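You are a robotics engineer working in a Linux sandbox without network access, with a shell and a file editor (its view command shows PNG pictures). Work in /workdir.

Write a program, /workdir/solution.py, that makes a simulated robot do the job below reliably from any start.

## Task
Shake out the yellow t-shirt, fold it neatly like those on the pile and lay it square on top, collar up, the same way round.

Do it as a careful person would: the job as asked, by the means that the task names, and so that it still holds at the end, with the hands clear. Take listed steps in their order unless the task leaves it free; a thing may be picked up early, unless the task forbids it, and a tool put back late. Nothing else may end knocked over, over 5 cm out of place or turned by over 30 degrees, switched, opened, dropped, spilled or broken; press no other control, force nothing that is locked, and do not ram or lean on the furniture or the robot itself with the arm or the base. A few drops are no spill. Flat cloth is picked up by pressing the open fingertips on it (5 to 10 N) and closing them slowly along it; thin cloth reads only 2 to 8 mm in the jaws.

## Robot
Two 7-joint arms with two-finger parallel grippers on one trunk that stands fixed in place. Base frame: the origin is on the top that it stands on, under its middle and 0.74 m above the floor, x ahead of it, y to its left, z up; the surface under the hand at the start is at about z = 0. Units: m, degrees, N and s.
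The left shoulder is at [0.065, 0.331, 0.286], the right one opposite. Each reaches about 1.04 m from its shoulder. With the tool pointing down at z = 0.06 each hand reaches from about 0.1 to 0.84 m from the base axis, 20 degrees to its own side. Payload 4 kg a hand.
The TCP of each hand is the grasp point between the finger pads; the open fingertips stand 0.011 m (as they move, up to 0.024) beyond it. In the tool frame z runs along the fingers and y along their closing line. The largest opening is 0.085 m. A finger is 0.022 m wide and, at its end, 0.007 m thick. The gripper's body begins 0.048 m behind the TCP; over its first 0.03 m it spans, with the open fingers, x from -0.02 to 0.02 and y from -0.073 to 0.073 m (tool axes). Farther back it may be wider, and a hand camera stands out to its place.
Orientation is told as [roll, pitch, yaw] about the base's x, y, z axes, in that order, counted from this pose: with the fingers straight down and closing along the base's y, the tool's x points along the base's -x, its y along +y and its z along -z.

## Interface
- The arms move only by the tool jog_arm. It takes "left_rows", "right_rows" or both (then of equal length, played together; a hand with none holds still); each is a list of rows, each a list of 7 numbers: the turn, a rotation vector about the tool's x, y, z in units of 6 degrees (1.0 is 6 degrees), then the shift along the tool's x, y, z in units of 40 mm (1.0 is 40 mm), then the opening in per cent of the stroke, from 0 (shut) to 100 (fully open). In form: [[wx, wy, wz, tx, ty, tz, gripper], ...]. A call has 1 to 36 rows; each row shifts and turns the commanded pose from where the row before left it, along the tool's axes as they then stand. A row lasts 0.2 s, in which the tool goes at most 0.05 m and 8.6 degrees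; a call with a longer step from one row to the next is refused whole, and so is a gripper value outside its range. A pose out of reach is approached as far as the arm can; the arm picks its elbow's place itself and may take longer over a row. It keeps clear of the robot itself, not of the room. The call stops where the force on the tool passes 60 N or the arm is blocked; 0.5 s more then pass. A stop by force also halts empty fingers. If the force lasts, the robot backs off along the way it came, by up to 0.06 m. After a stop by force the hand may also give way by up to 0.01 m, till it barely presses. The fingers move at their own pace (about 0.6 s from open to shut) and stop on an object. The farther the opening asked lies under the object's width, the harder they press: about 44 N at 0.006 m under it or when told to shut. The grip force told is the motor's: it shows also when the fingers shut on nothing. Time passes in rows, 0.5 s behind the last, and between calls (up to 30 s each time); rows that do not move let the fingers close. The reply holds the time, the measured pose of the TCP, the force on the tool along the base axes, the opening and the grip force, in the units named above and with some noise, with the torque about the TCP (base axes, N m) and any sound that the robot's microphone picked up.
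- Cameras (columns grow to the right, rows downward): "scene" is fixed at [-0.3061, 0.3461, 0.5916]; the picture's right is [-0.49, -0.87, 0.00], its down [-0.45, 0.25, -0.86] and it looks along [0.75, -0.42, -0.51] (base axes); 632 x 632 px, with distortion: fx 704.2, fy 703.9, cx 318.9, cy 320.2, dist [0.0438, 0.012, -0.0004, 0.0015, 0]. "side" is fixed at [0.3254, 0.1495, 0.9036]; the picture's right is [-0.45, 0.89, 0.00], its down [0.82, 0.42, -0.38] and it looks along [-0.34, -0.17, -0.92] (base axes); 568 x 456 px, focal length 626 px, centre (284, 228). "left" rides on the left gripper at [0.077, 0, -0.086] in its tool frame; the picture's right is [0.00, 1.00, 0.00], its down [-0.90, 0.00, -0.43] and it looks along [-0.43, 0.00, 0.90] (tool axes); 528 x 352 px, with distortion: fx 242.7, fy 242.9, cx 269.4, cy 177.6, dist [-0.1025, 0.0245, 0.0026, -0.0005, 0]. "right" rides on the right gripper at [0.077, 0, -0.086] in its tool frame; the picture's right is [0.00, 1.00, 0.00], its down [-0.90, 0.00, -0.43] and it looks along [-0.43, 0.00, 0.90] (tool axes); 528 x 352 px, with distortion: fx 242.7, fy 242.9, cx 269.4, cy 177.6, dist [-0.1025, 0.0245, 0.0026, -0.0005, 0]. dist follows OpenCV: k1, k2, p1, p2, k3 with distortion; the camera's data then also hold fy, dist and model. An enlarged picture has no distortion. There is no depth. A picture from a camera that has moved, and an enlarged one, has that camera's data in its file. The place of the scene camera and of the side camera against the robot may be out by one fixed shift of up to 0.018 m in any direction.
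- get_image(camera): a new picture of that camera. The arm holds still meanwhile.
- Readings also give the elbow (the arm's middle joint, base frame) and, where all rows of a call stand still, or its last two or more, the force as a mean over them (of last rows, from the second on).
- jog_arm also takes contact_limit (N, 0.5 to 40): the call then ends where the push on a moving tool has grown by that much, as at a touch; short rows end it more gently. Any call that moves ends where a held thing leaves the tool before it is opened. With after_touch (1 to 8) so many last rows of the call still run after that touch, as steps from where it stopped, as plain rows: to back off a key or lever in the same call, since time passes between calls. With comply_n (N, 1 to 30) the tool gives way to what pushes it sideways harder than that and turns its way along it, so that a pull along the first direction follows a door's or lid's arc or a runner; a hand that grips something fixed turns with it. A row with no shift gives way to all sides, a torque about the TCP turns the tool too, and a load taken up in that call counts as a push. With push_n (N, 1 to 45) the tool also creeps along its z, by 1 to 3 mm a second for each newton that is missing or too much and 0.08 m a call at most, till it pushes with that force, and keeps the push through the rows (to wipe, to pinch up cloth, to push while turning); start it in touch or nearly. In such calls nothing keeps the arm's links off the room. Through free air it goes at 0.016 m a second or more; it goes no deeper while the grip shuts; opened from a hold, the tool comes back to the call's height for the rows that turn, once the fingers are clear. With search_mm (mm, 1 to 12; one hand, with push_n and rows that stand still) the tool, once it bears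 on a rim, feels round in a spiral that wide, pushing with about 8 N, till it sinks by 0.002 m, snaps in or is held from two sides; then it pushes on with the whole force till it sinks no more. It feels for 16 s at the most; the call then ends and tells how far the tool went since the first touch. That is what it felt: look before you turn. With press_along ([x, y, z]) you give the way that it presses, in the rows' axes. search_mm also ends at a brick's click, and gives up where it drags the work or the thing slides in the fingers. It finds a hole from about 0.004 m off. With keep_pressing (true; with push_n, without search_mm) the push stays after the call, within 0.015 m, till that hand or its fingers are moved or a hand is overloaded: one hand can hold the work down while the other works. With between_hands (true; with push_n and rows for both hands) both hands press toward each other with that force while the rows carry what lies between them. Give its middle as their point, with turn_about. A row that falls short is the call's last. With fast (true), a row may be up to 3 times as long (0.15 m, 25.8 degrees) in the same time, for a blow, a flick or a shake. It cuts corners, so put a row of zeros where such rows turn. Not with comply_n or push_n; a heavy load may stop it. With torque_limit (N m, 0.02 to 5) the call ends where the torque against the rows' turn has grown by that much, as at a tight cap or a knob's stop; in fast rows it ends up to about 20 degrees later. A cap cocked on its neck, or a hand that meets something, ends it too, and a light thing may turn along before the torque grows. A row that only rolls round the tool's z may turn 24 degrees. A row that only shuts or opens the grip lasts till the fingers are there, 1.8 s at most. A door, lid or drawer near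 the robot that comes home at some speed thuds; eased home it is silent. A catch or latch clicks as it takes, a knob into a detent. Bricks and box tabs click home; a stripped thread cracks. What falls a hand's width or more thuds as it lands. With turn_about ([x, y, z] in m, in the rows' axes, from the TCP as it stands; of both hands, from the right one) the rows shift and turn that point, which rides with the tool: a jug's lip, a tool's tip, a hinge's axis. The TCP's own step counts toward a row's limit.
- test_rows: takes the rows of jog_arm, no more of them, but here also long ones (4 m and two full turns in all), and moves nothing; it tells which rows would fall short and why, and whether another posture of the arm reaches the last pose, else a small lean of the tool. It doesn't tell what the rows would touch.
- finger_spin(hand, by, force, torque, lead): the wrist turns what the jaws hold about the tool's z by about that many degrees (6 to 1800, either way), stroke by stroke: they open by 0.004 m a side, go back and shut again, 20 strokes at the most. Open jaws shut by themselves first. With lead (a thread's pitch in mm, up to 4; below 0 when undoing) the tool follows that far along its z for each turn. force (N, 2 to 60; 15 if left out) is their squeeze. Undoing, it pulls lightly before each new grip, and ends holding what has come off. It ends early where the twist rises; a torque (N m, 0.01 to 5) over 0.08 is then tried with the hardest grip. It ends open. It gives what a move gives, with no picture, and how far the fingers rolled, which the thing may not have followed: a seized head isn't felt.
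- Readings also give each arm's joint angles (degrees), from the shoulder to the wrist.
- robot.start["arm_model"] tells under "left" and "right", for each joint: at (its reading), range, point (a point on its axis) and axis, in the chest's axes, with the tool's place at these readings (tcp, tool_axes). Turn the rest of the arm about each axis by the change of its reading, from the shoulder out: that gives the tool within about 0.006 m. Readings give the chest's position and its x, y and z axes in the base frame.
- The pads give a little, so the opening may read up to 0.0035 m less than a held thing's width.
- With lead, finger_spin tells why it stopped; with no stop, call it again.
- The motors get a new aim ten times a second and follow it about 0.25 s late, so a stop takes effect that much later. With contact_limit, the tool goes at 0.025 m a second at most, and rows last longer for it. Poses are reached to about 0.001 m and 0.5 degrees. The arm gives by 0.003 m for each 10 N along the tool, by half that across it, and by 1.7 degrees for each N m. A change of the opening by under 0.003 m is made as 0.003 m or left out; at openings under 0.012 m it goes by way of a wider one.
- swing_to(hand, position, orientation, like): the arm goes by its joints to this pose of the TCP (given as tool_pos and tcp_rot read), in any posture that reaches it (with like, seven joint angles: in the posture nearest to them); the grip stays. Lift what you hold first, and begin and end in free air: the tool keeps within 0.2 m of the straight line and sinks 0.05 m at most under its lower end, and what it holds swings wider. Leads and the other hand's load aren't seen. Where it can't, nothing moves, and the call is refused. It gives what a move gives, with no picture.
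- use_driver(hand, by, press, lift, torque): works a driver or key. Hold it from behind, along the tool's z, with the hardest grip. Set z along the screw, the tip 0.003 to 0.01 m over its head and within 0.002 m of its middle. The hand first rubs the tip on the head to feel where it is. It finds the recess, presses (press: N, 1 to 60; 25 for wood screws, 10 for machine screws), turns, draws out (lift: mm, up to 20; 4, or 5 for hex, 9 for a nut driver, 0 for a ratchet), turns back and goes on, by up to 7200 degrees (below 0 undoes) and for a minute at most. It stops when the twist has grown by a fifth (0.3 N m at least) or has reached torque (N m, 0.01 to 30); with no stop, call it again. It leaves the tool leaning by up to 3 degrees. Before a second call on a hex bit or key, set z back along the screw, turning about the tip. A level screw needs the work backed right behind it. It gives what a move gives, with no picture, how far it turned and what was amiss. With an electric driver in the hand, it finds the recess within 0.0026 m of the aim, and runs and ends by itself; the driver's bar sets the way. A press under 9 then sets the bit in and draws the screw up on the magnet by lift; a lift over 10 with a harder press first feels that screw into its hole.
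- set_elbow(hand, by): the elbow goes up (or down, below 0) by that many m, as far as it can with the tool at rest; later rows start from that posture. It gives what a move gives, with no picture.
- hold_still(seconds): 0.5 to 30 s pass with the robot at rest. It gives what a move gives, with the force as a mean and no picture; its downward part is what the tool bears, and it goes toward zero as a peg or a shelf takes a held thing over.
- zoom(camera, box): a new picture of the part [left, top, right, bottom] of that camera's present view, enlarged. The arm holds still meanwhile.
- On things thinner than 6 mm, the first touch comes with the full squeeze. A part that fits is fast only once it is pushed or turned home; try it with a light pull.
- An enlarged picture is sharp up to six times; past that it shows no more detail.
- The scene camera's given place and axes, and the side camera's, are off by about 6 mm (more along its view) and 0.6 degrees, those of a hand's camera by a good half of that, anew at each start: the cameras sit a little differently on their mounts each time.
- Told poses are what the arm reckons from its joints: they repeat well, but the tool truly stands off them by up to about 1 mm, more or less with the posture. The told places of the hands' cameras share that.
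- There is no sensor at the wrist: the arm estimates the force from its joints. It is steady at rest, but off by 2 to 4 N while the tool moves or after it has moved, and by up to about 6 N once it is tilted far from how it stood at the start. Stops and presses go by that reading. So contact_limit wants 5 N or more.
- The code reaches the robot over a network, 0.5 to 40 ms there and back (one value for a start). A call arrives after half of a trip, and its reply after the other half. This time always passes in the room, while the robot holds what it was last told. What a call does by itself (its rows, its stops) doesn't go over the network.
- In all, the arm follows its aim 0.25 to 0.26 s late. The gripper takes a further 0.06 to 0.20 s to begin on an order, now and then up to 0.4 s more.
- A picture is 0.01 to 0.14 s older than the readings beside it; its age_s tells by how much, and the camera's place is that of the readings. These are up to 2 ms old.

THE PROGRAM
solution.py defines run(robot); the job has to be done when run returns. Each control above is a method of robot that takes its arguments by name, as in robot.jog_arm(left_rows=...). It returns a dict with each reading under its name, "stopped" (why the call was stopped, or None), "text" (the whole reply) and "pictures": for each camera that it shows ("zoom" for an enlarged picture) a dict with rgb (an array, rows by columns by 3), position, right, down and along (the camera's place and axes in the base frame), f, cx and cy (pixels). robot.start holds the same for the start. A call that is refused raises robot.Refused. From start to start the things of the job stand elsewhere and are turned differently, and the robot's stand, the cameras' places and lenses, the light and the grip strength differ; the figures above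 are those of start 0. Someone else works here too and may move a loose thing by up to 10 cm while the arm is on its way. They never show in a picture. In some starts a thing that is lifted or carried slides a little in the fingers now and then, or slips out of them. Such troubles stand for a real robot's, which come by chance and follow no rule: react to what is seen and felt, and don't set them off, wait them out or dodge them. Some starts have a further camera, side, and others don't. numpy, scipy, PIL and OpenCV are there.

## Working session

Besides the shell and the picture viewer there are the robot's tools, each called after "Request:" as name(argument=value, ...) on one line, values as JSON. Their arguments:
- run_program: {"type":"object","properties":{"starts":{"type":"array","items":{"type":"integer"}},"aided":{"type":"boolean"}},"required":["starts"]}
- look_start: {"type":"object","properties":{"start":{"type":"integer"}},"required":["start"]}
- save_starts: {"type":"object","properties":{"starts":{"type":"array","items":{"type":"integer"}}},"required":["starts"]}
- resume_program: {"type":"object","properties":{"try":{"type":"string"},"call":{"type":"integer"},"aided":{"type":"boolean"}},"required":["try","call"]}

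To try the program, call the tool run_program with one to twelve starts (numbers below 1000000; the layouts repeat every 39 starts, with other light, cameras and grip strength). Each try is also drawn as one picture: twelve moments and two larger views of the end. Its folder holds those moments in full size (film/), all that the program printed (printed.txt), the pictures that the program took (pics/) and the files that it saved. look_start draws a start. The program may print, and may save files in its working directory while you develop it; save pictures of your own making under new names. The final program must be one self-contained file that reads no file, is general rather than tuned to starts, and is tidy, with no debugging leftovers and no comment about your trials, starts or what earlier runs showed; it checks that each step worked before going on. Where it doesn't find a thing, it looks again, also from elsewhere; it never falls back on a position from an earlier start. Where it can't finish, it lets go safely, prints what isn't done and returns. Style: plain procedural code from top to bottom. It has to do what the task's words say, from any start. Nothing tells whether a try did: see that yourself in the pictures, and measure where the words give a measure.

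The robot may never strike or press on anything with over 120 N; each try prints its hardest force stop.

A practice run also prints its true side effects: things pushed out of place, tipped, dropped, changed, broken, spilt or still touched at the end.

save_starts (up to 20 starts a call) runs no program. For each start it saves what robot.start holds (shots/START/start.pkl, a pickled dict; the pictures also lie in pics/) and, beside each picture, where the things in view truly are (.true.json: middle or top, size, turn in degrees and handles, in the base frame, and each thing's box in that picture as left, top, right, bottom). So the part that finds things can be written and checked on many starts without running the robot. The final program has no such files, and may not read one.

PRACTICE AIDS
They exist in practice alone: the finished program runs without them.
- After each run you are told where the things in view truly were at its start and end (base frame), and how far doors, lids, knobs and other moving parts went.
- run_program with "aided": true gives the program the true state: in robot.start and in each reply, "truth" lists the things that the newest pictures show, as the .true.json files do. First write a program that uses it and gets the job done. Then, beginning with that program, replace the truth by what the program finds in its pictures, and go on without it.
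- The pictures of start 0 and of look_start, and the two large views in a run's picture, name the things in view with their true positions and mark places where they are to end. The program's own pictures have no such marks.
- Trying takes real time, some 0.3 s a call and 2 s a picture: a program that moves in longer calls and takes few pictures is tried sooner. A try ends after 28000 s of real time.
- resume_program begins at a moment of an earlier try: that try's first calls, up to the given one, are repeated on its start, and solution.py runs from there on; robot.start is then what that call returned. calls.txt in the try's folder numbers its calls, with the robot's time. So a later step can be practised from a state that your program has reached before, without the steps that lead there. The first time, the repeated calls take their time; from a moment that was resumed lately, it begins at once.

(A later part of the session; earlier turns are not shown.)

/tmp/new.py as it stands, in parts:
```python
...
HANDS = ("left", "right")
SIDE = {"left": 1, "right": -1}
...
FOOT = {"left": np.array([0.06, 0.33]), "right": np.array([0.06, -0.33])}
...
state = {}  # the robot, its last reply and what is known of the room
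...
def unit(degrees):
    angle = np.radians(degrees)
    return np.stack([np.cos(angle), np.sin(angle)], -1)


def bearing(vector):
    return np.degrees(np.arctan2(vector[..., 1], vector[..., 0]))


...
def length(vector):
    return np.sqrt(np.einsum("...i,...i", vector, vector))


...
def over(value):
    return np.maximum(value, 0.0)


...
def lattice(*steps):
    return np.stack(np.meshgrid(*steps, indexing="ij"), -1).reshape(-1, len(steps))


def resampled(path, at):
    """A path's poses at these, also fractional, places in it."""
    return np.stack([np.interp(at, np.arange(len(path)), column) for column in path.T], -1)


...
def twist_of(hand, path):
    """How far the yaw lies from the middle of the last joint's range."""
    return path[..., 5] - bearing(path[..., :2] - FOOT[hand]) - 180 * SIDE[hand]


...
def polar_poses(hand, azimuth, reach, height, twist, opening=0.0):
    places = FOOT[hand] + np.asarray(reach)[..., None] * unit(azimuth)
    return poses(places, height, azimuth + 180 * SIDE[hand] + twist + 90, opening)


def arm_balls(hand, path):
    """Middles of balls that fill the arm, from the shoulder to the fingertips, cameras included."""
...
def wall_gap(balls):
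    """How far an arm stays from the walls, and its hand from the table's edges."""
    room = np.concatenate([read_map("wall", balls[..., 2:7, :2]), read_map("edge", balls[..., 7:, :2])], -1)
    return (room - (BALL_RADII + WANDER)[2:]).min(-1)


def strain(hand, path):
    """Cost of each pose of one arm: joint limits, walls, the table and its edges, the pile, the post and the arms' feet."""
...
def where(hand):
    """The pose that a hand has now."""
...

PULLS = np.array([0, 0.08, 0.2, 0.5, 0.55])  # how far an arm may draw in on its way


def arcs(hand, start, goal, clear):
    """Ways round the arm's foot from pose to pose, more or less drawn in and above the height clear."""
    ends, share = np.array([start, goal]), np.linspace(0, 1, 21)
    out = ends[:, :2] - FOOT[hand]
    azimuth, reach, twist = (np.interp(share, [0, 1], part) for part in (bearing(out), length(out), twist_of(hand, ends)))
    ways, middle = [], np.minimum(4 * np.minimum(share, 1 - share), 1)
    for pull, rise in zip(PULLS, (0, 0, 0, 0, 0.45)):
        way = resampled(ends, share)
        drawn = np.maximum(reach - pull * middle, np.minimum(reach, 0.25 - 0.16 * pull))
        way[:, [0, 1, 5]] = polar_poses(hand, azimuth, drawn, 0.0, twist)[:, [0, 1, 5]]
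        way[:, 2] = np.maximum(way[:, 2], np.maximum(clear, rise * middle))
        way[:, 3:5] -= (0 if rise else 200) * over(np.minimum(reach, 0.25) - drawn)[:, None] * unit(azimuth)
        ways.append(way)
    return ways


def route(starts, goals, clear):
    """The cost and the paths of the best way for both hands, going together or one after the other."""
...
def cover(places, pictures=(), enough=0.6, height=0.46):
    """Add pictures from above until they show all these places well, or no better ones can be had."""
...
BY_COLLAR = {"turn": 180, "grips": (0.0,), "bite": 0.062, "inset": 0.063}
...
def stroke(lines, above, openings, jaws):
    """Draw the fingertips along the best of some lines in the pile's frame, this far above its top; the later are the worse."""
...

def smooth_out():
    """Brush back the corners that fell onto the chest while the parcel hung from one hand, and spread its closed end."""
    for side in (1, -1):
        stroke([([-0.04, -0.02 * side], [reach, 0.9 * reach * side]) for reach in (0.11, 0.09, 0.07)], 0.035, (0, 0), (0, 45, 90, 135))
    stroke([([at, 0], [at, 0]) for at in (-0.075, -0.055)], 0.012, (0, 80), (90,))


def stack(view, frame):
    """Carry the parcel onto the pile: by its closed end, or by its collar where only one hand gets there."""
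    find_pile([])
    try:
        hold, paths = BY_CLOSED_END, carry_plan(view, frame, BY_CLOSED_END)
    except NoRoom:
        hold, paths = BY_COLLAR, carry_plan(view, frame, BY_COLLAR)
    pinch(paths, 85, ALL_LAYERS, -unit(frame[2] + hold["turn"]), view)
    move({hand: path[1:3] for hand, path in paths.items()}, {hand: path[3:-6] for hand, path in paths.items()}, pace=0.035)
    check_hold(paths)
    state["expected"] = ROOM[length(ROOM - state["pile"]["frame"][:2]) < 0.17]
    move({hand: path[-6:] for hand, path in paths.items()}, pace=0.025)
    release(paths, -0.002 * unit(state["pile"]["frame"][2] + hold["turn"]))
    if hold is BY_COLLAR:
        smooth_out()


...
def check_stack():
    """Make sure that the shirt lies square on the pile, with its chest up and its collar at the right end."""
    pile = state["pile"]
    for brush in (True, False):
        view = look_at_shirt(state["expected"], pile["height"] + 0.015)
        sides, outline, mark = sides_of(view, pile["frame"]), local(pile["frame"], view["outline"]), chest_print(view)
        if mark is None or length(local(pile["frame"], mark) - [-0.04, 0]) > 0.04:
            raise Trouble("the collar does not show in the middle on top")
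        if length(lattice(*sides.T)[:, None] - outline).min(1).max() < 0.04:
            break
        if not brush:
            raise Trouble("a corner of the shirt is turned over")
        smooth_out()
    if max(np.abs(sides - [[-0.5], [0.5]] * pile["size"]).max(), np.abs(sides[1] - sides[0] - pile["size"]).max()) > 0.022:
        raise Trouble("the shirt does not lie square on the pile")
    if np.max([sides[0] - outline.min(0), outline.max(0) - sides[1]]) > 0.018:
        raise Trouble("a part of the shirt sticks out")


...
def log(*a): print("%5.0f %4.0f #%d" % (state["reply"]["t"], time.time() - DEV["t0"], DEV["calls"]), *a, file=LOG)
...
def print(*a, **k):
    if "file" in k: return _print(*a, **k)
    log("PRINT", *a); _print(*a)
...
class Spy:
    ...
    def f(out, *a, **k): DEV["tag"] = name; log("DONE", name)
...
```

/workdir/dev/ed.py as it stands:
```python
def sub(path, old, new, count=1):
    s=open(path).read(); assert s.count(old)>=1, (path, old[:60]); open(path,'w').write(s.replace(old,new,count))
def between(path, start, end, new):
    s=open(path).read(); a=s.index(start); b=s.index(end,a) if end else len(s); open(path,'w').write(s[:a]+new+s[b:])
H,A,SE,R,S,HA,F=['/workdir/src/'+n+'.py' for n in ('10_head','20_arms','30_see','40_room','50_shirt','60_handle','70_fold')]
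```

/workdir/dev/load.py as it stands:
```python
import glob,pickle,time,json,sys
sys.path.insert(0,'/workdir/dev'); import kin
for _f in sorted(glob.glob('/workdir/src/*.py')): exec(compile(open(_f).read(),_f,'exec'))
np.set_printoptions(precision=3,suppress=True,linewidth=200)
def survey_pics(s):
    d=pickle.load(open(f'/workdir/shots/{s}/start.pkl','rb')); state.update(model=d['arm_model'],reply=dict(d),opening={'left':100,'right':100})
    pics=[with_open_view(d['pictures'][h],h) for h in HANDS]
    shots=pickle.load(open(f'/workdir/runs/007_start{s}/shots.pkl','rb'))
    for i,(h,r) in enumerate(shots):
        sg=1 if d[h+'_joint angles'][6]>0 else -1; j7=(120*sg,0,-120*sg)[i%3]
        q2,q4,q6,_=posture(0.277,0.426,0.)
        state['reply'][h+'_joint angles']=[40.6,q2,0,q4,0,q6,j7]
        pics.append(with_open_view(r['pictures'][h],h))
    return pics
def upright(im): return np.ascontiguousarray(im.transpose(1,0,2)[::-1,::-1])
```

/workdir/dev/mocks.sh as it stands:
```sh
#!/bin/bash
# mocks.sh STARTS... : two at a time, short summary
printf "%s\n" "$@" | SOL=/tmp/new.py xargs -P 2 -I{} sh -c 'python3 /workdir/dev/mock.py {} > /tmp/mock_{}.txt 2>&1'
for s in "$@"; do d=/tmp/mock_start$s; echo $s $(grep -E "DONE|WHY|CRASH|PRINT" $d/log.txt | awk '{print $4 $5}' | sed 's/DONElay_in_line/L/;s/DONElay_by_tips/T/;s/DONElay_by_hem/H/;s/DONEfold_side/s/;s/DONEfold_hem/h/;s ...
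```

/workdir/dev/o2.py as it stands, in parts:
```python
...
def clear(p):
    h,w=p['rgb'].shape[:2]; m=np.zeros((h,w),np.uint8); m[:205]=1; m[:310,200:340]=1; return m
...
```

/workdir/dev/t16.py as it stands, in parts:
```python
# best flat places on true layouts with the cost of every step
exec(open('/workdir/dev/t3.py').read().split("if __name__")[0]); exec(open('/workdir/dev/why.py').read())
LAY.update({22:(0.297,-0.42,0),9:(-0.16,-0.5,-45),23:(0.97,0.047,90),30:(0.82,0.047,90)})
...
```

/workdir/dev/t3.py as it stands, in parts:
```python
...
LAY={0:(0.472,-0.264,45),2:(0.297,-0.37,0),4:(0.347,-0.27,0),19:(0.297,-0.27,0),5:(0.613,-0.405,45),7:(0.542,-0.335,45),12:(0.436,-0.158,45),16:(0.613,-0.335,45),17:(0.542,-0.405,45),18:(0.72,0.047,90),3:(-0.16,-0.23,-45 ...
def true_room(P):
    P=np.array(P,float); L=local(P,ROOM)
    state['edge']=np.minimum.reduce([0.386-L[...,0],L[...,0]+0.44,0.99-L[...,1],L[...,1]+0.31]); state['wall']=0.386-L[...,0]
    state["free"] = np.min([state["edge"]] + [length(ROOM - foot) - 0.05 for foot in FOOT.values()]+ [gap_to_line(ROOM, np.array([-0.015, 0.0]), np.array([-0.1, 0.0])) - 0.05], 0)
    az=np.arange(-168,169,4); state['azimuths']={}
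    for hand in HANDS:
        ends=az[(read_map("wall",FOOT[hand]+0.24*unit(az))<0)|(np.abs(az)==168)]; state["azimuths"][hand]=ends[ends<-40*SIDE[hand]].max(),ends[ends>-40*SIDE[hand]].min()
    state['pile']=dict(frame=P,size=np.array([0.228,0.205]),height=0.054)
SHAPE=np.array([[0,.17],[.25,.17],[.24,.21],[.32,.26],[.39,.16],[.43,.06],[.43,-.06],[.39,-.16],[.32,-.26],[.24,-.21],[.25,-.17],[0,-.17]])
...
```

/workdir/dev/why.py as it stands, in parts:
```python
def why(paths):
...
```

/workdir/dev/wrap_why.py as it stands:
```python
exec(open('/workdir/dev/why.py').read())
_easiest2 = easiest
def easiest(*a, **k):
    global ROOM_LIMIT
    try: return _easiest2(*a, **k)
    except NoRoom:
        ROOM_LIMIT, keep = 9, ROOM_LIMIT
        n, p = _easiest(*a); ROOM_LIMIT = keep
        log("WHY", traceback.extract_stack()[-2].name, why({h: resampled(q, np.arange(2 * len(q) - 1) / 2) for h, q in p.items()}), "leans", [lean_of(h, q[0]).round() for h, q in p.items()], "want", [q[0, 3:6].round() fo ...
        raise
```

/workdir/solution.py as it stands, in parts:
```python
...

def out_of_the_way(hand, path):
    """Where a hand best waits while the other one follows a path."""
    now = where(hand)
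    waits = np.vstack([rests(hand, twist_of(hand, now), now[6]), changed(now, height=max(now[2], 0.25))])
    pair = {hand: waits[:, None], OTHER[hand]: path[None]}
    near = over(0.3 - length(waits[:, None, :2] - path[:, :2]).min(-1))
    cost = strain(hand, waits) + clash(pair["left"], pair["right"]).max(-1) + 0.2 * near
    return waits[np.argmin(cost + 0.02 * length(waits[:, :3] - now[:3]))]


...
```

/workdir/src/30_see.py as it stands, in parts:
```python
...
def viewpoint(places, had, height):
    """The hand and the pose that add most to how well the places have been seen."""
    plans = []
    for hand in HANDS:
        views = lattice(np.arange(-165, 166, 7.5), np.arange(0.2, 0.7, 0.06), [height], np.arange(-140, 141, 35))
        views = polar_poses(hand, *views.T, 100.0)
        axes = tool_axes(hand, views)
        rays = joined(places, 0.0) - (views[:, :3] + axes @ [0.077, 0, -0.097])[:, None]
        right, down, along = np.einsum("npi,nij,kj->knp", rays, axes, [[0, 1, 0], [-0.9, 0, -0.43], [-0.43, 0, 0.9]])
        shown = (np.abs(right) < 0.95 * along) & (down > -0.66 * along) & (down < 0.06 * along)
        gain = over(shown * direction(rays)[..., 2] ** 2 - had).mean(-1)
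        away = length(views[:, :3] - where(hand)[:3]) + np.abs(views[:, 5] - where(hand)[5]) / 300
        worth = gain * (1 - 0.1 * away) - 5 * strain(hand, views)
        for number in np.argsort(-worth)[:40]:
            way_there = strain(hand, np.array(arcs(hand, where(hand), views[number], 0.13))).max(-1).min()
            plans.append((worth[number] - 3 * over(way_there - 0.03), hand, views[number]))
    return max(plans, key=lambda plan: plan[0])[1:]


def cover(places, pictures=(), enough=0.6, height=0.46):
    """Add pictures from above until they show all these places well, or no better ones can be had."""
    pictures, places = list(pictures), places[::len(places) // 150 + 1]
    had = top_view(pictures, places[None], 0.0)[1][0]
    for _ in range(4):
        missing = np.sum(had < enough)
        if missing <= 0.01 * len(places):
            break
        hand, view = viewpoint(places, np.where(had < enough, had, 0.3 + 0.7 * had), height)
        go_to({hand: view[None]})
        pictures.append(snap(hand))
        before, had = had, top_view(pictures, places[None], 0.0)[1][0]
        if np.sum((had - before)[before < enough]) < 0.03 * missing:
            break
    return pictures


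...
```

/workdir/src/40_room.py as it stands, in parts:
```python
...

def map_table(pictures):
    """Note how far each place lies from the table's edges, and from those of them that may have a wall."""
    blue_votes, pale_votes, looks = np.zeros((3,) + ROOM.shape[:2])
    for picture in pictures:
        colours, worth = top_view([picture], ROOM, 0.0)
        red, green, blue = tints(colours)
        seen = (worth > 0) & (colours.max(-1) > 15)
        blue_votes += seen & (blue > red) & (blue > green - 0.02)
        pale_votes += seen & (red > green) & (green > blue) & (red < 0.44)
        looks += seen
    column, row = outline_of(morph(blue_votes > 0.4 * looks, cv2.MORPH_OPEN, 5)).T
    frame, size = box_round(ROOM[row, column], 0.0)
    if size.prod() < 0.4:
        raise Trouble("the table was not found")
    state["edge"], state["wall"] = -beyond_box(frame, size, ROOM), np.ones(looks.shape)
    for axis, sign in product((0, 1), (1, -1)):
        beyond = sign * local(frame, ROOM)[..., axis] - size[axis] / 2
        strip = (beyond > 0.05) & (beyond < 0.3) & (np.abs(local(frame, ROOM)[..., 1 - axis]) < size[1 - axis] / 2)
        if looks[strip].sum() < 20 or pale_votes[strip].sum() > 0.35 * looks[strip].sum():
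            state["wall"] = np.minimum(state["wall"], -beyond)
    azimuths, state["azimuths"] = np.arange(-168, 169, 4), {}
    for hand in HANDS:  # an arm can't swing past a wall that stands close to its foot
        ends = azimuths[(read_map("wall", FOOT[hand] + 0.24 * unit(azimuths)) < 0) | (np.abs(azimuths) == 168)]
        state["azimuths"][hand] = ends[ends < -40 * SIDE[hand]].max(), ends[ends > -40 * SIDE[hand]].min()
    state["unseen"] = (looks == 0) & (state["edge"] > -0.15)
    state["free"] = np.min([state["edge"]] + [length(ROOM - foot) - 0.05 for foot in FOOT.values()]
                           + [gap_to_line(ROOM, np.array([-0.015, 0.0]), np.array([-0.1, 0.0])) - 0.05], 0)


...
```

```bash
cd /workdir; cat > /tmp/e.py <<'EOF'
exec(open('/workdir/dev/ed.py').read())
between(F,'def smooth_out(','def stack(','''def smooth_out():
    """Brush back the corners that fell onto the chest while the parcel hung from one hand, and spread its closed end."""
    brushes = [([([-0.04, -0.02 * side], [reach, 0.9 * reach * side]) for reach in (0.11, 0.09, 0.07)], 0.035, (0, 0), (0, 45, 90, 135))
               for side in (1, -1)]
    for job in brushes + [([([at, 0], [at, 0]) for at in (-0.075, -0.055)], 0.012, (0, 80), (90,))]:
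        try:
            stroke(*job)
        except NoRoom as trouble:
            print("a stroke is left out:", trouble)


''')
sub(F,'''    if hold is BY_COLLAR:
        smooth_out()
''','''    if hold is BY_COLLAR:
        smooth_out()
''')
sub(F,'''    if max(np.abs(sides - [[-0.5], [0.5]] * pile["size"]).max(), np.abs(sides[1] - sides[0] - pile["size"]).max()) > 0.022:''',
'''    if np.abs(sides - [[-0.5], [0.5]] * pile["size"]).max() > 0.022 or np.abs(sides[1] - sides[0] - pile["size"]).max() > 0.026:''')
EOF
python3 /tmp/e.py; cat >> dev/wrap_why.py <<'EOF'
_travel = travel
def travel(goals, clear):
    try: _travel(goals, clear)
    except NoRoom:
        c, p = route({h: where(h) for h in HANDS}, goals, clear)
        log("WALLWAY", [f.name for f in traceback.extract_stack()[-5:-1]], "%.2f" % c, why(p), [(where(h)[[0, 1, 2]], goals[h][:3], wall_gap(arm_balls(h, p[h])).min().round(3)) for h in HANDS]); raise
EOF
cat src/*.py dev/wrap.py dev/wrap_why.py > /tmp/new.py; dev/mocks.sh 27; grep WALLWAY /tmp/mock_start27/log.txt | cut -c1-420
```

```text
27 ???LLTTHssh(c)PRINTaK! 13 sim time 562 holding 148 real 96
   94   44 #37 WALLWAY ['take_tip', 'w', 'pinch', 'go_to'] 0.40 l@[ 0.28 -0.05] r.wall[11]=0.36 r.post[4]=0.07 r@[-0.34 -0.03] [(array([ 0.28 , -0.051,  0.46 ]), array([0.466, 0.221, 0.42 ]), np.float64(0.124)), (array([-0.337, -0.026,  0.42 ]), array([0.263, 0.015, 0.12 ]), np.float64(-0.043))]
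   98   45 #41 WALLWAY ['take_tip', 'w', 'pinch', 'go_to'] 0.40 l@[ 0.28 -0.05] r.wall[13]=0.38 r.post[4]=0.07 r@[-0.34 -0.03] [(array([ 0.28 , -0.051,  0.46 ]), array([0.466, 0.221, 0.42 ]), np.float64(0.124)), (array([-0.337, -0.026,  0.43 ]), array([0.263, 0.015, 0.12 ]), np.float64(-0.048))]
  101   46 #45 WALLWAY ['take_tip', 'w', 'pinch', 'go_to'] 0.42 l@[ 0.28 -0.05] r.wall[13]=0.40 r.post[4]=0.07 r@[-0.34 -0.03] [(array([ 0.28 , -0.051,  0.46 ]), array([0.466, 0.221, 0.42 ]), np.float64(0.124)), (array([-0.337, -0.026,  0.44 ]), array([0.263, 0.015, 0.12 ]), np.float64(-0.052))]
  515   93 #199 WALLWAY ['stack', 'smooth_out', 'stroke', 'go_to'] 0.31 l.post[0]=0.02 l@[-0.28 -0.1 ] r.wall[28]=0.32 r.post[38]=0.15 r@[ 0.47 -0.22] [(array([-0.278, -0.1  ,  0.172]), array([-0.113,  0.23 ,  0.25 ]), np.float64(0.097)), (array([ 0.466, -0.221,  0.42 ]), array([-0.298,  0.   ,  0.188]), np.float64(-0.037))]
```

```bash
cd /workdir; cat > /tmp/e.py <<'EOF'
exec(open('/workdir/dev/ed.py').read())
sub(A,'''PULLS = np.array([0, 0.08, 0.2, 0.5, 0.55])  # how far an arm may draw in on its way
''','''PULLS = np.array([0, 0.08, 0.2, 0.5, 0.55, 0.7])  # how far an arm may draw in on its way,
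TUCKS = ((0.25, 0), (0.24, 0), (0.22, 0), (0.17, 0), (0.16, 0.45), (0.21, 0.6))  # down to which reach, and rising to which height
''')
sub(A,'''    for pull, rise in zip(PULLS, (0, 0, 0, 0, 0.45)):''','''    for pull, (least, rise) in zip(PULLS, TUCKS):''')
sub(A,'np.minimum(reach, 0.25 - 0.16 * pull))','np.minimum(reach, least))')
EOF
python3 /tmp/e.py; cat src/*.py dev/wrap.py dev/wrap_why.py > /tmp/new.py; dev/mocks.sh 27 3; grep WALLWAY /tmp/mock_start{27,3}/log.txt | cut -c1-420;  for s in 3 27; do echo == $s; grep "MOCK\|placed\|done" /tmp/mock_$s.txt | cut -c1-150; done
```

```text
27 ???LLTTHssh(c)PRINTa! 15 sim time 562 holding 143 real 96
3 LLTTHssh(c)K. 15 sim time 502 holding 174 real 94
/tmp/mock_start27/log.txt:   95   41 #37 WALLWAY ['take_tip', 'w', 'pinch', 'go_to'] 0.40 l@[ 0.28 -0.05] r.wall[11]=0.36 r.post[4]=0.07 r@[-0.34 -0.03] [(array([ 0.28 , -0.051,  0.46 ]), array([0.466, 0.221, 0.42 ]), np.float64(0.124)), (array([-0.337, -0.026,  0.42 ]), array([0.263, 0.015, 0.12 ]), np.float64(-0.043))]
/tmp/mock_start27/log.txt:   99   43 #41 WALLWAY ['take_tip', 'w', 'pinch', 'go_to'] 0.40 l@[ 0.28 -0.05] r.wall[13]=0.38 r.post[4]=0.07 r@[-0.34 -0.03] [(array([ 0.28 , -0.051,  0.46 ]), array([0.466, 0.221, 0.42 ]), np.float64(0.124)), (array([-0.337, -0.026,  0.43 ]), array([0.263, 0.015, 0.12 ]), np.float64(-0.048))]
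/tmp/mock_start27/log.txt:  103   44 #45 WALLWAY ['take_tip', 'w', 'pinch', 'go_to'] 0.42 l@[ 0.28 -0.05] r.wall[13]=0.40 r.post[4]=0.07 r@[-0.34 -0.03] [(array([ 0.28 , -0.051,  0.46 ]), array([0.466, 0.221, 0.42 ]), np.float64(0.124)), (array([-0.337, -0.026,  0.44 ]), array([0.263, 0.015, 0.12 ]), np.float64(-0.052))]
/tmp/mock_start27/log.txt:  521   95 #201 WALLWAY ['stack', 'smooth_out', 'stroke', 'go_to'] 0.32 l.post[0]=0.02 l@[-0.28 -0.1 ] r.wall[28]=0.32 r.post[38]=0.15 r@[ 0.47 -0.22] [(array([-0.278, -0.099,  0.172]), array([-0.113,  0.23 ,  0.25 ]), np.float64(0.097)), (array([ 0.466, -0.221,  0.42 ]), array([-0.298,  0.001,  0.187]), np.float64(-0.037))]
== 3
MOCK wall/post 43.7 right 0.143 0.014 [-0.02 -0.17  0.22]
MOCK wall/post 51.800000000000004 right 0.149 0.014 [-0.03 -0.18  0.22]
MOCK wall/post 275.99999999999994 left 0.492 0.008 [-0.02  0.12  0.38]
MOCK wall/post 371.2 right 0.014 0.286 [ 0.28 -0.18  0.39]
MOCK wall/post 375.3 right 0.012 0.286 [ 0.23 -0.23  0.44]
MOCK wall/post 378.0 right 0.012 0.286 [ 0.23 -0.23  0.44]
MOCK wall/post 381.3 right 0.012 0.286 [ 0.23 -0.23  0.44]
MOCK wall/post 389.40000000000003 right 0.012 0.286 [ 0.23 -0.23  0.44]
MOCK wall/post 392.50000000000006 right 0.012 0.286 [ 0.23 -0.23  0.44]
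placed 1 hands [[0.12, -0.1], [-0.12, -0.1], [-0.12, 0.1], [0.12, 0.1]]
MOCK wall/post 396.00000000000006 left 0.269 -0.009 [-0.12 -0.27  0.1 ]
MOCK wall/post 398.1000000000001 left 0.278 -0.008 [-0.12 -0.27  0.22]
MOCK wall/post 456.40000000000015 left 0.268 0.011 [-0.17 -0.2   0.21]
MOCK wall/post 459.90000000000015 left 0.276 0.006 [-0.17 -0.2   0.21]
MOCK wall/post 463.8000000000001 left 0.207 -0.008 [-0.15 -0.37  0.22]
MOCK wall/post 489.50000000000017 right 0.132 0.01 [-0.01 -0.17  0.22]
== 27
MOCK wall/post 69.4 right 0.075 0.012 [-0.01 -0.17  0.21]
MOCK wall/post 107.10000000000002 right 0.152 0.006 [-0.2   0.07  0.4 ]
MOCK wall/post 110.20000000000002 right 0.153 -0.007 [-0.17  0.08  0.38]
MOCK wall/post 197.49999999999994 right 0.149 0.001 [-0.08  0.07  0.38]
MOCK wall/post 206.59999999999994 right 0.137 -0.022 [-0.16  0.03  0.39]
MOCK wall/post 213.19999999999993 right 0.125 0.011 [-0.2  -0.    0.41]
MOCK wall/post 293.09999999999985 right 0.149 0.0 [-0.08  0.07  0.38]
MOCK wall/post 302.1999999999999 right 0.137 -0.022 [-0.16  0.03  0.4 ]
MOCK wall/post 314.5999999999999 right 0.126 0.011 [-0.2  -0.    0.41]
MOCK wall/post 363.99999999999983 right 0.149 0.015 [-0.05  0.07  0.38]
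MOCK wall/post 373.09999999999985 right 0.135 -0.015 [-0.17  0.02  0.4 ]
MOCK wall/post 473.4999999999999 left 0.447 0.011 [-0.15  0.11  0.42]
placed 1 hands [[0.12, -0.098], [-0.12, -0.098], [-0.12, 0.102], [0.12, 0.102]]
MOCK arms 524.8999999999999 -0.027 [0.05 0.17 0.47] [0.05 0.11 0.3 ] (np.int64(13), np.int64(10)) [124. -21.  11.  92.   8. 109.  34.] [ 81.  17. -19.
MOCK wall/post 524.8999999999999 right 0.171 0.003 [-0.07  0.1   0.27]
MOCK wall/post 537.6999999999999 right 0.073 0.011 [-0.02 -0.17  0.22]
```

```bash
cd /workdir; cat > /tmp/e.py <<'EOF'
exec(open('/workdir/dev/ed.py').read())
between(A,'def arcs(','def route(','''def arcs(hand, start, goal, clear):
    """Ways round the arm's foot from pose to pose, more or less drawn in and above the height clear."""
    ends, share = np.array([start, goal]), np.linspace(0, 1, 21)
    out, middle, ways = ends[:, :2] - FOOT[hand], np.minimum(4 * np.minimum(share, 1 - share), 1), []
    for pull, (least, rise) in zip(PULLS, TUCKS):
        turned = np.clip(2 * share - 0.5, 0, 1) if rise else share
        azimuth, reach, twist = (np.interp(turned, [0, 1], part) for part in (bearing(out), length(out), twist_of(hand, ends)))
        way, drawn = resampled(ends, turned), reach - middle * np.clip(reach - least, 0, pull)
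        way[:, [0, 1, 5]] = polar_poses(hand, azimuth, drawn, 0.0, twist)[:, [0, 1, 5]]
        way[:, 2] = np.maximum(way[:, 2] + middle * over(rise - way[:, 2]), clear)
        way[:, 3:5] -= (0 if rise else 200) * over(np.minimum(reach, 0.25) - drawn)[:, None] * unit(azimuth)
        ways.append(way)
    return ways


''')
EOF
python3 /tmp/e.py; cat src/*.py dev/wrap.py dev/wrap_why.py > /tmp/new.py; dev/mocks.sh 27 3; grep WALLWAY /tmp/mock_start{27,3}/log.txt | cut -c1-420;  for s in 3 27; do echo == $s; grep "MOCK\|placed\|done" /tmp/mock_$s.txt | cut -c1-150; done
```

```text
27 LLTTH?????????sPRINTnotL! 15 sim time 560 holding 126 real 102
3 LLTTHssh(c)K. 15 sim time 500 holding 169 real 82
/tmp/mock_start27/log.txt:  370   68 #139 WALLWAY ['fold_over', 'w', 'pinch', 'go_to'] 0.33 l@[ 0.33 -0.02] r.wall[8]=0.33 r.post[13]=0.06 r@[-0.3  -0.12] clash[25]=0.17 [(array([ 0.328, -0.019,  0.46 ]), array([0.119, 0.084, 0.121]), np.float64(0.261)), (array([-0.304, -0.12 ,  0.42 ]), array([ 0.274, -0.234,  0.121]), np.float64(-0.038))]
/tmp/mock_start27/log.txt:  376   71 #145 WALLWAY ['fold_over', 'w', 'pinch', 'go_to'] 0.34 l@[0.24 0.15] r.wall[8]=0.33 r.post[13]=0.06 r@[-0.3  -0.12] [(array([0.244, 0.146, 0.46 ]), array([0.119, 0.083, 0.121]), np.float64(0.187)), (array([-0.304, -0.12 ,  0.43 ]), array([ 0.275, -0.234,  0.121]), np.float64(-0.038))]
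/tmp/mock_start27/log.txt:  384   74 #151 WALLWAY ['fold_over', 'w', 'pinch', 'go_to'] 0.34 l@[ 0.31 -0.1 ] r.wall[8]=0.33 r.post[13]=0.05 r@[-0.3  -0.12] [(array([ 0.31 , -0.103,  0.46 ]), array([0.12 , 0.081, 0.121]), np.float64(0.244)), (array([-0.304, -0.12 ,  0.44 ]), array([ 0.274, -0.233,  0.121]), np.float64(-0.038))]
/tmp/mock_start27/log.txt:  391   77 #157 WALLWAY ['fold_over', 'w', 'pinch', 'go_to'] 0.33 l@[0.24 0.15] r.wall[8]=0.32 r.post[13]=0.06 r@[-0.3  -0.12] [(array([0.244, 0.146, 0.46 ]), array([0.119, 0.083, 0.121]), np.float64(0.187)), (array([-0.304, -0.12 ,  0.45 ]), array([ 0.275, -0.232,  0.121]), np.float64(-0.036))]
/tmp/mock_start27/log.txt:  398   80 #163 WALLWAY ['fold_over', 'w', 'pinch', 'go_to'] 0.36 l@[ 0.31 -0.1 ] r.wall[8]=0.36 r.post[12]=0.03 r@[-0.3  -0.12] [(array([ 0.31 , -0.103,  0.46 ]), array([0.12 , 0.081, 0.121]), np.float64(0.244)), (array([-0.304, -0.12 ,  0.46 ]), array([ 0.274, -0.234,  0.121]), np.float64(-0.045))]
/tmp/mock_start27/log.txt:  405   83 #169 WALLWAY ['fold_over', 'w', 'pinch', 'go_to'] 0.35 l@[0.24 0.15] r.wall[8]=0.37 r.post[12]=0.03 r@[-0.3  -0.12] [(array([0.244, 0.146, 0.46 ]), array([0.119, 0.083, 0.121]), np.float64(0.187)), (array([-0.304, -0.12 ,  0.47 ]), array([ 0.275, -0.232,  0.121]), np.float64(-0.046))]
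/tmp/mock_start27/log.txt:  412   85 #175 WALLWAY ['fold_over', 'w', 'pinch', 'go_to'] 0.40 l@[ 0.31 -0.1 ] r.wall[8]=0.41 r@[-0.3  -0.12] [(array([ 0.31 , -0.103,  0.46 ]), array([0.12 , 0.081, 0.121]), np.float64(0.244)), (array([-0.304, -0.12 ,  0.48 ]), array([ 0.274, -0.234,  0.121]), np.float64(-0.055))]
/tmp/mock_start27/log.txt:  419   88 #181 WALLWAY ['fold_over', 'w', 'pinch', 'go_to'] 0.40 l@[0.24 0.15] r.wall[8]=0.41 r@[-0.3  -0.12] [(array([0.244, 0.146, 0.46 ]), array([0.119, 0.083, 0.121]), np.float64(0.187)), (array([-0.304, -0.12 ,  0.49 ]), array([ 0.275, -0.232,  0.121]), np.float64(-0.055))]
/tmp/mock_start27/log.txt:  426   90 #187 WALLWAY ['fold_over', 'w', 'pinch', 'go_to'] 0.45 l@[ 0.31 -0.1 ] r.wall[8]=0.46 r@[-0.3  -0.12] [(array([ 0.31 , -0.103,  0.46 ]), array([0.12 , 0.081, 0.121]), np.float64(0.244)), (array([-0.304, -0.12 ,  0.5  ]), array([ 0.274, -0.234,  0.121]), np.float64(-0.064))]
== 3
MOCK wall/post 49.5 right 0.144 0.014 [-0.02 -0.17  0.22]
MOCK wall/post 64.9 right -0.003 0.266 [ 0.21 -0.2   0.29]
MOCK wall/post 369.8999999999999 right 0.014 0.286 [ 0.28 -0.18  0.39]
MOCK wall/post 373.5999999999999 right 0.013 0.286 [ 0.23 -0.23  0.44]
MOCK wall/post 376.2999999999999 right 0.013 0.286 [ 0.23 -0.23  0.44]
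MOCK wall/post 379.5999999999999 right 0.013 0.286 [ 0.23 -0.23  0.44]
MOCK wall/post 387.8999999999999 right 0.013 0.286 [ 0.23 -0.23  0.44]
MOCK wall/post 390.99999999999994 right 0.013 0.286 [ 0.23 -0.23  0.44]
placed 1 hands [[0.12, -0.1], [-0.12, -0.1], [-0.12, 0.1], [0.12, 0.1]]
MOCK wall/post 394.49999999999994 left 0.263 -0.006 [-0.12 -0.28  0.1 ]
MOCK wall/post 396.59999999999997 left 0.272 -0.004 [-0.12 -0.28  0.22]
MOCK wall/post 455.3 left 0.276 0.012 [ 0.   -0.02  0.22]
MOCK wall/post 458.6 left 0.276 0.006 [-0.17 -0.2   0.21]
MOCK wall/post 462.5 left 0.206 -0.008 [-0.15 -0.37  0.22]
MOCK arms 466.2 -0.029 [0.17 0.19 0.23] [0.27 0.03 0.27] (np.int64(14), np.int64(13)) [ 67.  -2.  17. 126.  -2.  70. -12.] [58. 17. -2. 92.  1. 71.  6
MOCK wall/post 487.4 right 0.132 0.01 [-0.01 -0.17  0.22]
== 27
MOCK wall/post 70.9 right 0.066 0.014 [-0.04 -0.12  0.21]
MOCK wall/post 91.70000000000002 right 0.141 0.014 [-0.2   0.03  0.41]
MOCK wall/post 95.40000000000002 right 0.117 0.01 [-0.03  0.05  0.38]
MOCK wall/post 189.99999999999997 right 0.149 0.001 [-0.08  0.07  0.38]
MOCK wall/post 199.09999999999997 right 0.137 -0.022 [-0.16  0.03  0.39]
MOCK wall/post 205.69999999999996 right 0.125 0.011 [-0.2  -0.    0.41]
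MOCK wall/post 285.5999999999999 right 0.149 0.0 [-0.08  0.07  0.38]
MOCK wall/post 294.69999999999993 right 0.137 -0.022 [-0.16  0.03  0.4 ]
MOCK wall/post 307.09999999999997 right 0.126 0.011 [-0.2  -0.    0.41]
MOCK wall/post 356.4999999999999 right 0.149 0.015 [-0.05  0.07  0.38]
MOCK wall/post 365.5999999999999 right 0.135 -0.015 [-0.17  0.02  0.4 ]
MOCK wall/post 433.29999999999984 right 0.115 -0.021 [-0.19  0.    0.49]
MOCK arms 433.29999999999984 -0.035 [0.24 0.15 0.47] [0.21 0.06 0.38] (np.int64(12), np.int64(14)) [ 45.  -6.  -0.  82.  -0. 104.   0.] [78. 14. 16. 7
MOCK arms 441.79999999999984 -0.041 [0.24 0.15 0.47] [0.25 0.04 0.36] (np.int64(12), np.int64(14)) [ 45.  -6.  -0.  82.  -0. 104.   0.] [62. 14.  2. 7
not done: the shirt could not be folded and stacked
MOCK wall/post 495.4999999999997 left 0.395 0.014 [-0.01  0.06  0.44]
```

```bash
cd /workdir; cat > /tmp/e.py <<'EOF'
exec(open('/workdir/dev/ed.py').read())
sub(A,'''PULLS = np.array([0, 0.08, 0.2, 0.5, 0.55, 0.7])  # how far an arm may draw in on its way,
TUCKS = ((0.25, 0), (0.24, 0), (0.22, 0), (0.17, 0), (0.16, 0.45), (0.21, 0.6))  # down to which reach, and rising to which height
''','''PULLS = np.array([0, 0.08, 0.2, 0.5, 0.55])  # how far an arm may draw in on its way,
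TUCKS = ((0.25, 0), (0.24, 0), (0.22, 0), (0.17, 0), (0.16, 0.45))  # down to which reach, and rising to which height
''')
sub(A,'''def out_of_the_way(hand, path):''','''def handiest(hand, goals, cost):
    """The cost and the pose of the best of some goals for a hand, with the way there counted in."""
    best = np.argsort(cost)[:40]
    ways = np.array([arcs(hand, where(hand), goal, 0.13) for goal in goals[best]])
    cost = cost[best] + 3 * over(strain(hand, ways).max(-1).min(-1) - 0.03)
    return cost.min(), goals[best[cost.argmin()]]


def out_of_the_way(hand, path):''')
sub(A,'''    return waits[np.argmin(cost + 0.02 * length(waits[:, :3] - now[:3]))]''','''    return handiest(hand, waits, cost + 0.02 * length(waits[:, :3] - now[:3]))[1]''')
between(SE,'''        worth = gain *''','def cover(','''        plans.append((*handiest(hand, views, 5 * strain(hand, views) - gain * (1 - 0.1 * away)), hand))
    _, view, hand = min(plans, key=lambda plan: plan[0])
    return hand, view


''')
between(R,'''    azimuths, state["azimuths"] =''','''    state["unseen"] =''','''    state["azimuths"] = dict.fromkeys(HANDS, (-168, 168))
    state["azimuths"] = {hand: swing_range(hand) for hand in HANDS}
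''')
sub(R,'''def map_table(pictures):''','''def swing_range(hand):
    """The bearings between which an arm can swing without meeting a wall or the post."""
    azimuths, (reach, height, twist) = np.arange(-168, 169, 4), lattice([0.17, 0.21, 0.25, 0.32], [0.13, 0.25, 0.4], [-90, 0, 90]).T
    cost = strain(hand, polar_poses(hand, azimuths[:, None], reach, height, twist)).min(-1)
    ends = azimuths[(cost > 0.15) | (np.abs(azimuths) == 168)]
    return ends[ends < -40 * SIDE[hand]].max(), ends[ends > -40 * SIDE[hand]].min()


def map_table(pictures):''')
s=open('/workdir/dev/t3.py').read()
a=s.index("    az=np.arange(-168"); b=s.index("    state['pile']=dict(")
s=s[:a]+"    state.pop('pile',0); state['azimuths']=dict.fromkeys(HANDS,(-168,168)); state['azimuths']={h:swing_range(h) for h in HANDS}\n"+s[b:]; open('/workdir/dev/t3.py','w').write(s)
EOF
python3 /tmp/e.py; cat > dev/t19.py <<'EOF'
exec(open("/workdir/dev/t16.py").read().rsplit("if __name__",1)[0])
for s in LAY:
    true_room(LAY[s]); print(s,{h:tuple(map(int,v)) for h,v in state['azimuths'].items()})
    if s in (3,27,9,0):
        state['azimuths']=dict.fromkeys(HANDS,(-168,168)); state.pop('pile'); az=np.arange(-160,161,16); r,z,t=lattice([0.17, 0.21, 0.25, 0.32], [0.13, 0.25, 0.4], [-90, 0, 90]).T
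        for h in HANDS: print('    ',h,(100*strain(h,polar_poses(h,az[:,None],r,z,t)).min(-1)).round().astype(int))
EOF
python3 dev/t19.py
```

```text
0 {'left': (-168, 168), 'right': (-64, 156)}
     left [0 0 0 0 0 0 0 0 0 0 0 1 2 5 1 0 0 0 1 1 0]
     right [74 83 83 76 61 42 17  1  0  0  0  0  0  0  0  0  0  0  0  1 27]
2 {'left': (-148, 148), 'right': (-148, 148)}
4 {'left': (-128, 128), 'right': (-128, 128)}
19 {'left': (-148, 148), 'right': (-148, 148)}
5 {'left': (-148, 56), 'right': (-64, 156)}
7 {'left': (-168, 92), 'right': (-64, 156)}
12 {'left': (-168, 168), 'right': (-48, 140)}
16 {'left': (-164, 72), 'right': (-48, 140)}
17 {'left': (-164, 16), 'right': (-80, 168)}
18 {'left': (-168, 16), 'right': (-8, 168)}
3 {'left': (-168, 100), 'right': (4, 168)}
     left [ 0  0  0  0  0  0  0  0  0  0  0  0  0  0  0  1 11 26 33 33 25]
     right [ 0  0  0  1 17 36 49 54 52 42 25  5  0  0  0  0  1  1  0  0  0]
27 {'left': (-168, 8), 'right': (-16, 168)}
     left [  0   0   0   0   0   0   0   0   0   0   2  29  54  74  90  99 100  93  79  59  35]
     right [25 46 65 80 86 85 77 61 41 19 10  1  0  0  0  0  5  6  1  0  0]
22 {'left': (-148, 148), 'right': (-148, 148)}
9 {'left': (-128, 32), 'right': (-168, 168)}
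     left [ 75  49  20   1   0   0   0   0   0   0   0   1  16  39  65  89 109 123 131 130 122]
     right [0 0 0 0 0 0 0 0 0 0 0 0 0 0 0 0 0 0 0 0 0]
23 {'left': (-100, 16), 'right': (-8, 104)}
30 {'left': (-160, 16), 'right': (-8, 168)}
```

```bash
cd /workdir; wc -l src/*.py; cat dev/mocks.sh; cat dev/wrap.py
```

```text
  102 src/10_head.py
  418 src/20_arms.py
  150 src/30_see.py
  177 src/40_room.py
  164 src/50_shirt.py
  285 src/60_handle.py
  262 src/70_fold.py
 1558 total
#!/bin/bash
# mocks.sh STARTS... : two at a time, short summary
printf "%s\n" "$@" | SOL=/tmp/new.py xargs -P 2 -I{} sh -c 'python3 /workdir/dev/mock.py {} > /tmp/mock_{}.txt 2>&1'
for s in "$@"; do d=/tmp/mock_start$s; echo $s $(grep -E "DONE|WHY|CRASH|PRINT" $d/log.txt | awk '{print $4 $5}' | sed 's/DONElay_in_line/L/;s/DONElay_by_tips/T/;s/DONElay_by_hem/H/;s/DONEfold_side/s/;s/DONEfold_hem/h/;s/DONEstack/K/;s/WHYlay_by_tips/(t)/;s/WHYlay_by_hem/(h)/;s/WHYfold_over/(f)/;s/WHYcarry_plan/(c)/;s/CRASH.*/!/;s/PRINTThe/./;s/PRINTtrying/?/' | tr -d '\n') $(grep -c "MOCK" /tmp/mock_$s.txt) $(grep -E "CRASH" /tmp/mock_$s.txt | grep -v "too long") $(tail -1 /tmp/mock_$s.txt); done


# ================================================================ DEV ONLY
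import os, pickle, time, traceback
np.set_printoptions(precision=3, suppress=True, linewidth=220)
START = int(os.getcwd().split("start")[-1])
LOG = open("log.txt", "w", buffering=1)
DEV = {"n": 0, "t0": time.time(), "calls": 0, "truth": {}, "zooms": [], "limit": 560}
def log(*a): print("%5.0f %4.0f #%d" % (state["reply"]["t"], time.time() - DEV["t0"], DEV["calls"]), *a, file=LOG)
_print = print
def print(*a, **k):
    if "file" in k: return _print(*a, **k)
    log("PRINT", *a); _print(*a)
def tee(): return DEV["truth"].get("yellow t-shirt")
class Spy:
    def __init__(s, r):
        s.r = r; s.start = r.start; s.Refused = r.Refused; s.seen(r.start)
    def seen(s, rep):
        for t in rep.get("truth") or []: DEV["truth"][t["name"]] = t
    def __getattr__(s, name):
        def call(**k):
            if state["reply"]["t"] > DEV["limit"] or os.path.exists("/workdir/STOP"): raise SystemError("too long")
            try: rep = getattr(s.r, name)(**k)
            except s.Refused as e: log("REFUSED", name, e); raise
            DEV["calls"] += 1; s.seen(rep)
            if name == "set_elbow": log("set_elbow", k["hand"])
            if rep.get("stopped") and "contact_limit" not in k: log("STOPPED", name, rep["stopped"], [(rep.get(h + "_tool_pos"), rep.get(h + "_wrist_force")) for h in HANDS])
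            elif "short" in rep.get("text", "") or "thud" in rep.get("text", ""): log("TEXT", name, " | ".join(l for l in rep["text"].split("\n") if not l.startswith(("left_", "right_", "chest", "t:", "truth")))[:500], hands_text(HANDS, rep))
            return rep
        return call
def hands_text(hs=HANDS, r=None):
    if r: return " ".join("%s%s q%s" % (h[0], r.get(h + "_tool_pos"), r.get(h + "_joint angles")) for h in hs)
    r = state["reply"]
    return " ".join("%s%s F%s w%.1f/%.0f e%.2f" % (h[0], where(h)[[0, 1, 2, 5]], r[h + "_wrist_force"], 1000 * r[h + "_grip_width"], r[h + "_grip_force"], length(arm_balls(h, where(h))[3] - r[h + "_elbow"])) for h in hs)
def after(name, f):
    g = globals()[name]
    def w(*a, **k):
        out = g(*a, **k); f(out, *a, **k); return out
    globals()[name] = w
def before(name, f):
    g = globals()[name]
    def w(*a, **k):
        f(*a, **k); return g(*a, **k)
    globals()[name] = w
def slim(ps): return [dict(p, open=np.uint8(np.minimum(p["open"], 255))) for p in ps]
def save_view(view, *a):
    DEV["n"] += 1; t = tee()
    keep = {k: state.get(k) for k in ("pile", "laid", "holds", "misses", "expected", "flat places", "opening", "model", "dice", "azimuths", "dead ends")}
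    pickle.dump(dict(pictures=slim(view["pictures"]), middle=view["places"].mean((0, 1)), height=view["height"], truth=dict(DEV["truth"]), tag=DEV.get("tag"), call=DEV["calls"],
                     room={k: np.float32(state[k]) for k in ("edge", "wall", "free", "unseen")}, pile=state["pile"], keep=keep), open("view%02d.pkl" % DEV["n"], "wb"))
    log("VIEW", DEV["n"], DEV.get("tag"), len(view["pictures"]), "area %.3f" % (view["mask"].sum() * CELL ** 2), t and (np.array(t["own_corners"])[:, :2].tolist(), t["neck"], t["lies_open"], t["top_z"]))
    DEV["tag"] = "again"
after("look_at_shirt", save_view)
def tagger(name):
    def f(out, *a, **k): DEV["tag"] = name; log("DONE", name)
    after(name, f)
for _n in ("lay_in_line", "lay_by_tips", "lay_by_hem", "fold_side", "fold_hem", "stack"): tagger(_n)
after("pinch", lambda out, paths, *a, **k: log("pinched", hands_text(paths)))
after("stretch", lambda out, m: log("stretched %.3f" % out, hands_text()))
after("find_pile", lambda out, *a: log("pile", state["pile"], {k: v for k, v in (DEV["truth"].get("folded red t-shirt") or {}).items() if k in ("centre", "yaw")}))
after("map_table", lambda out, *a: log("azimuths", state["azimuths"]))
after("feel_pile", lambda out: log("felt", state["pile"]["height"]))
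after("collar_mark", lambda out, *a: log("mark %.3f" % out))
after("sleeve_reach", lambda out, *a: log("reach", out))
after("chest_print", lambda out, *a: log("print", out))
after("swing", lambda out, h, p: state["reply"]["t"] > 45 and log("swing", h))
after("fit_shape", lambda out, v, f, l: log("fit", np.round(l, 3).tolist(), out[0], "%.3f" % out[1]))
after("sides_of", lambda out, v, f: log("sides", out.ravel(), "size", out[1] - out[0]))
after("find_hem", lambda out, v: log("hem", out and (out[0].ravel(), "%.3f" % length(out[0][0] - out[0][1]))))
after("has_moved", lambda out, *a: out and log("HAS MOVED"))
_easiest = easiest
def easiest(*a, **k):
    try: out = _easiest(*a, **k)
    except NoRoom: log("NO ROOM", traceback.extract_stack()[-2].name); raise
    log("plan", traceback.extract_stack()[-2].name, pose_costs(out[1]).round(2)); return out
before("check_hold", lambda hands, *a: all(holds(h, *a) for h in hands) or log("NOT HELD", hands_text(hands)))
before("release", lambda hands, *a, **k: log("release", hands_text(hands)))
before("let_go", lambda: log("let go", hands_text()))
_move = move
def move(*steps, **k):
    _move(*steps, **k)
    if len(steps) == 9: log("closed", hands_text(steps[0]))
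def restore(path):
    d = pickle.load(open(path, "rb")); state.update(d["room"]); state.update(d["keep"]); state["unseen"] = state["unseen"] > 0
    for p in d["pictures"]: p["open"] = np.float32(p["open"])
    places = grid([*d["middle"], 0], 0.45, CELL); colours, _, outline, mask = shirt_patch(d["pictures"], places, d["height"], 7)
    return {"pictures": d["pictures"], "places": places, "colours": colours, "mask": mask, "height": d["height"], "outline": places[outline[:, 1], outline[:, 0]], "depth": depth_inside(mask, CELL), "area": mask.sum() * CELL ** 2}
_run = run
def run(robot):
    state["reply"] = robot.start
    try: (globals().get("dev_run") or _run)(Spy(robot))
    except BaseException as e:
        log("CRASH", traceback.format_exc()); _print("CRASH", repr(e))
    log("TRUTH", tee()); log("END")
```

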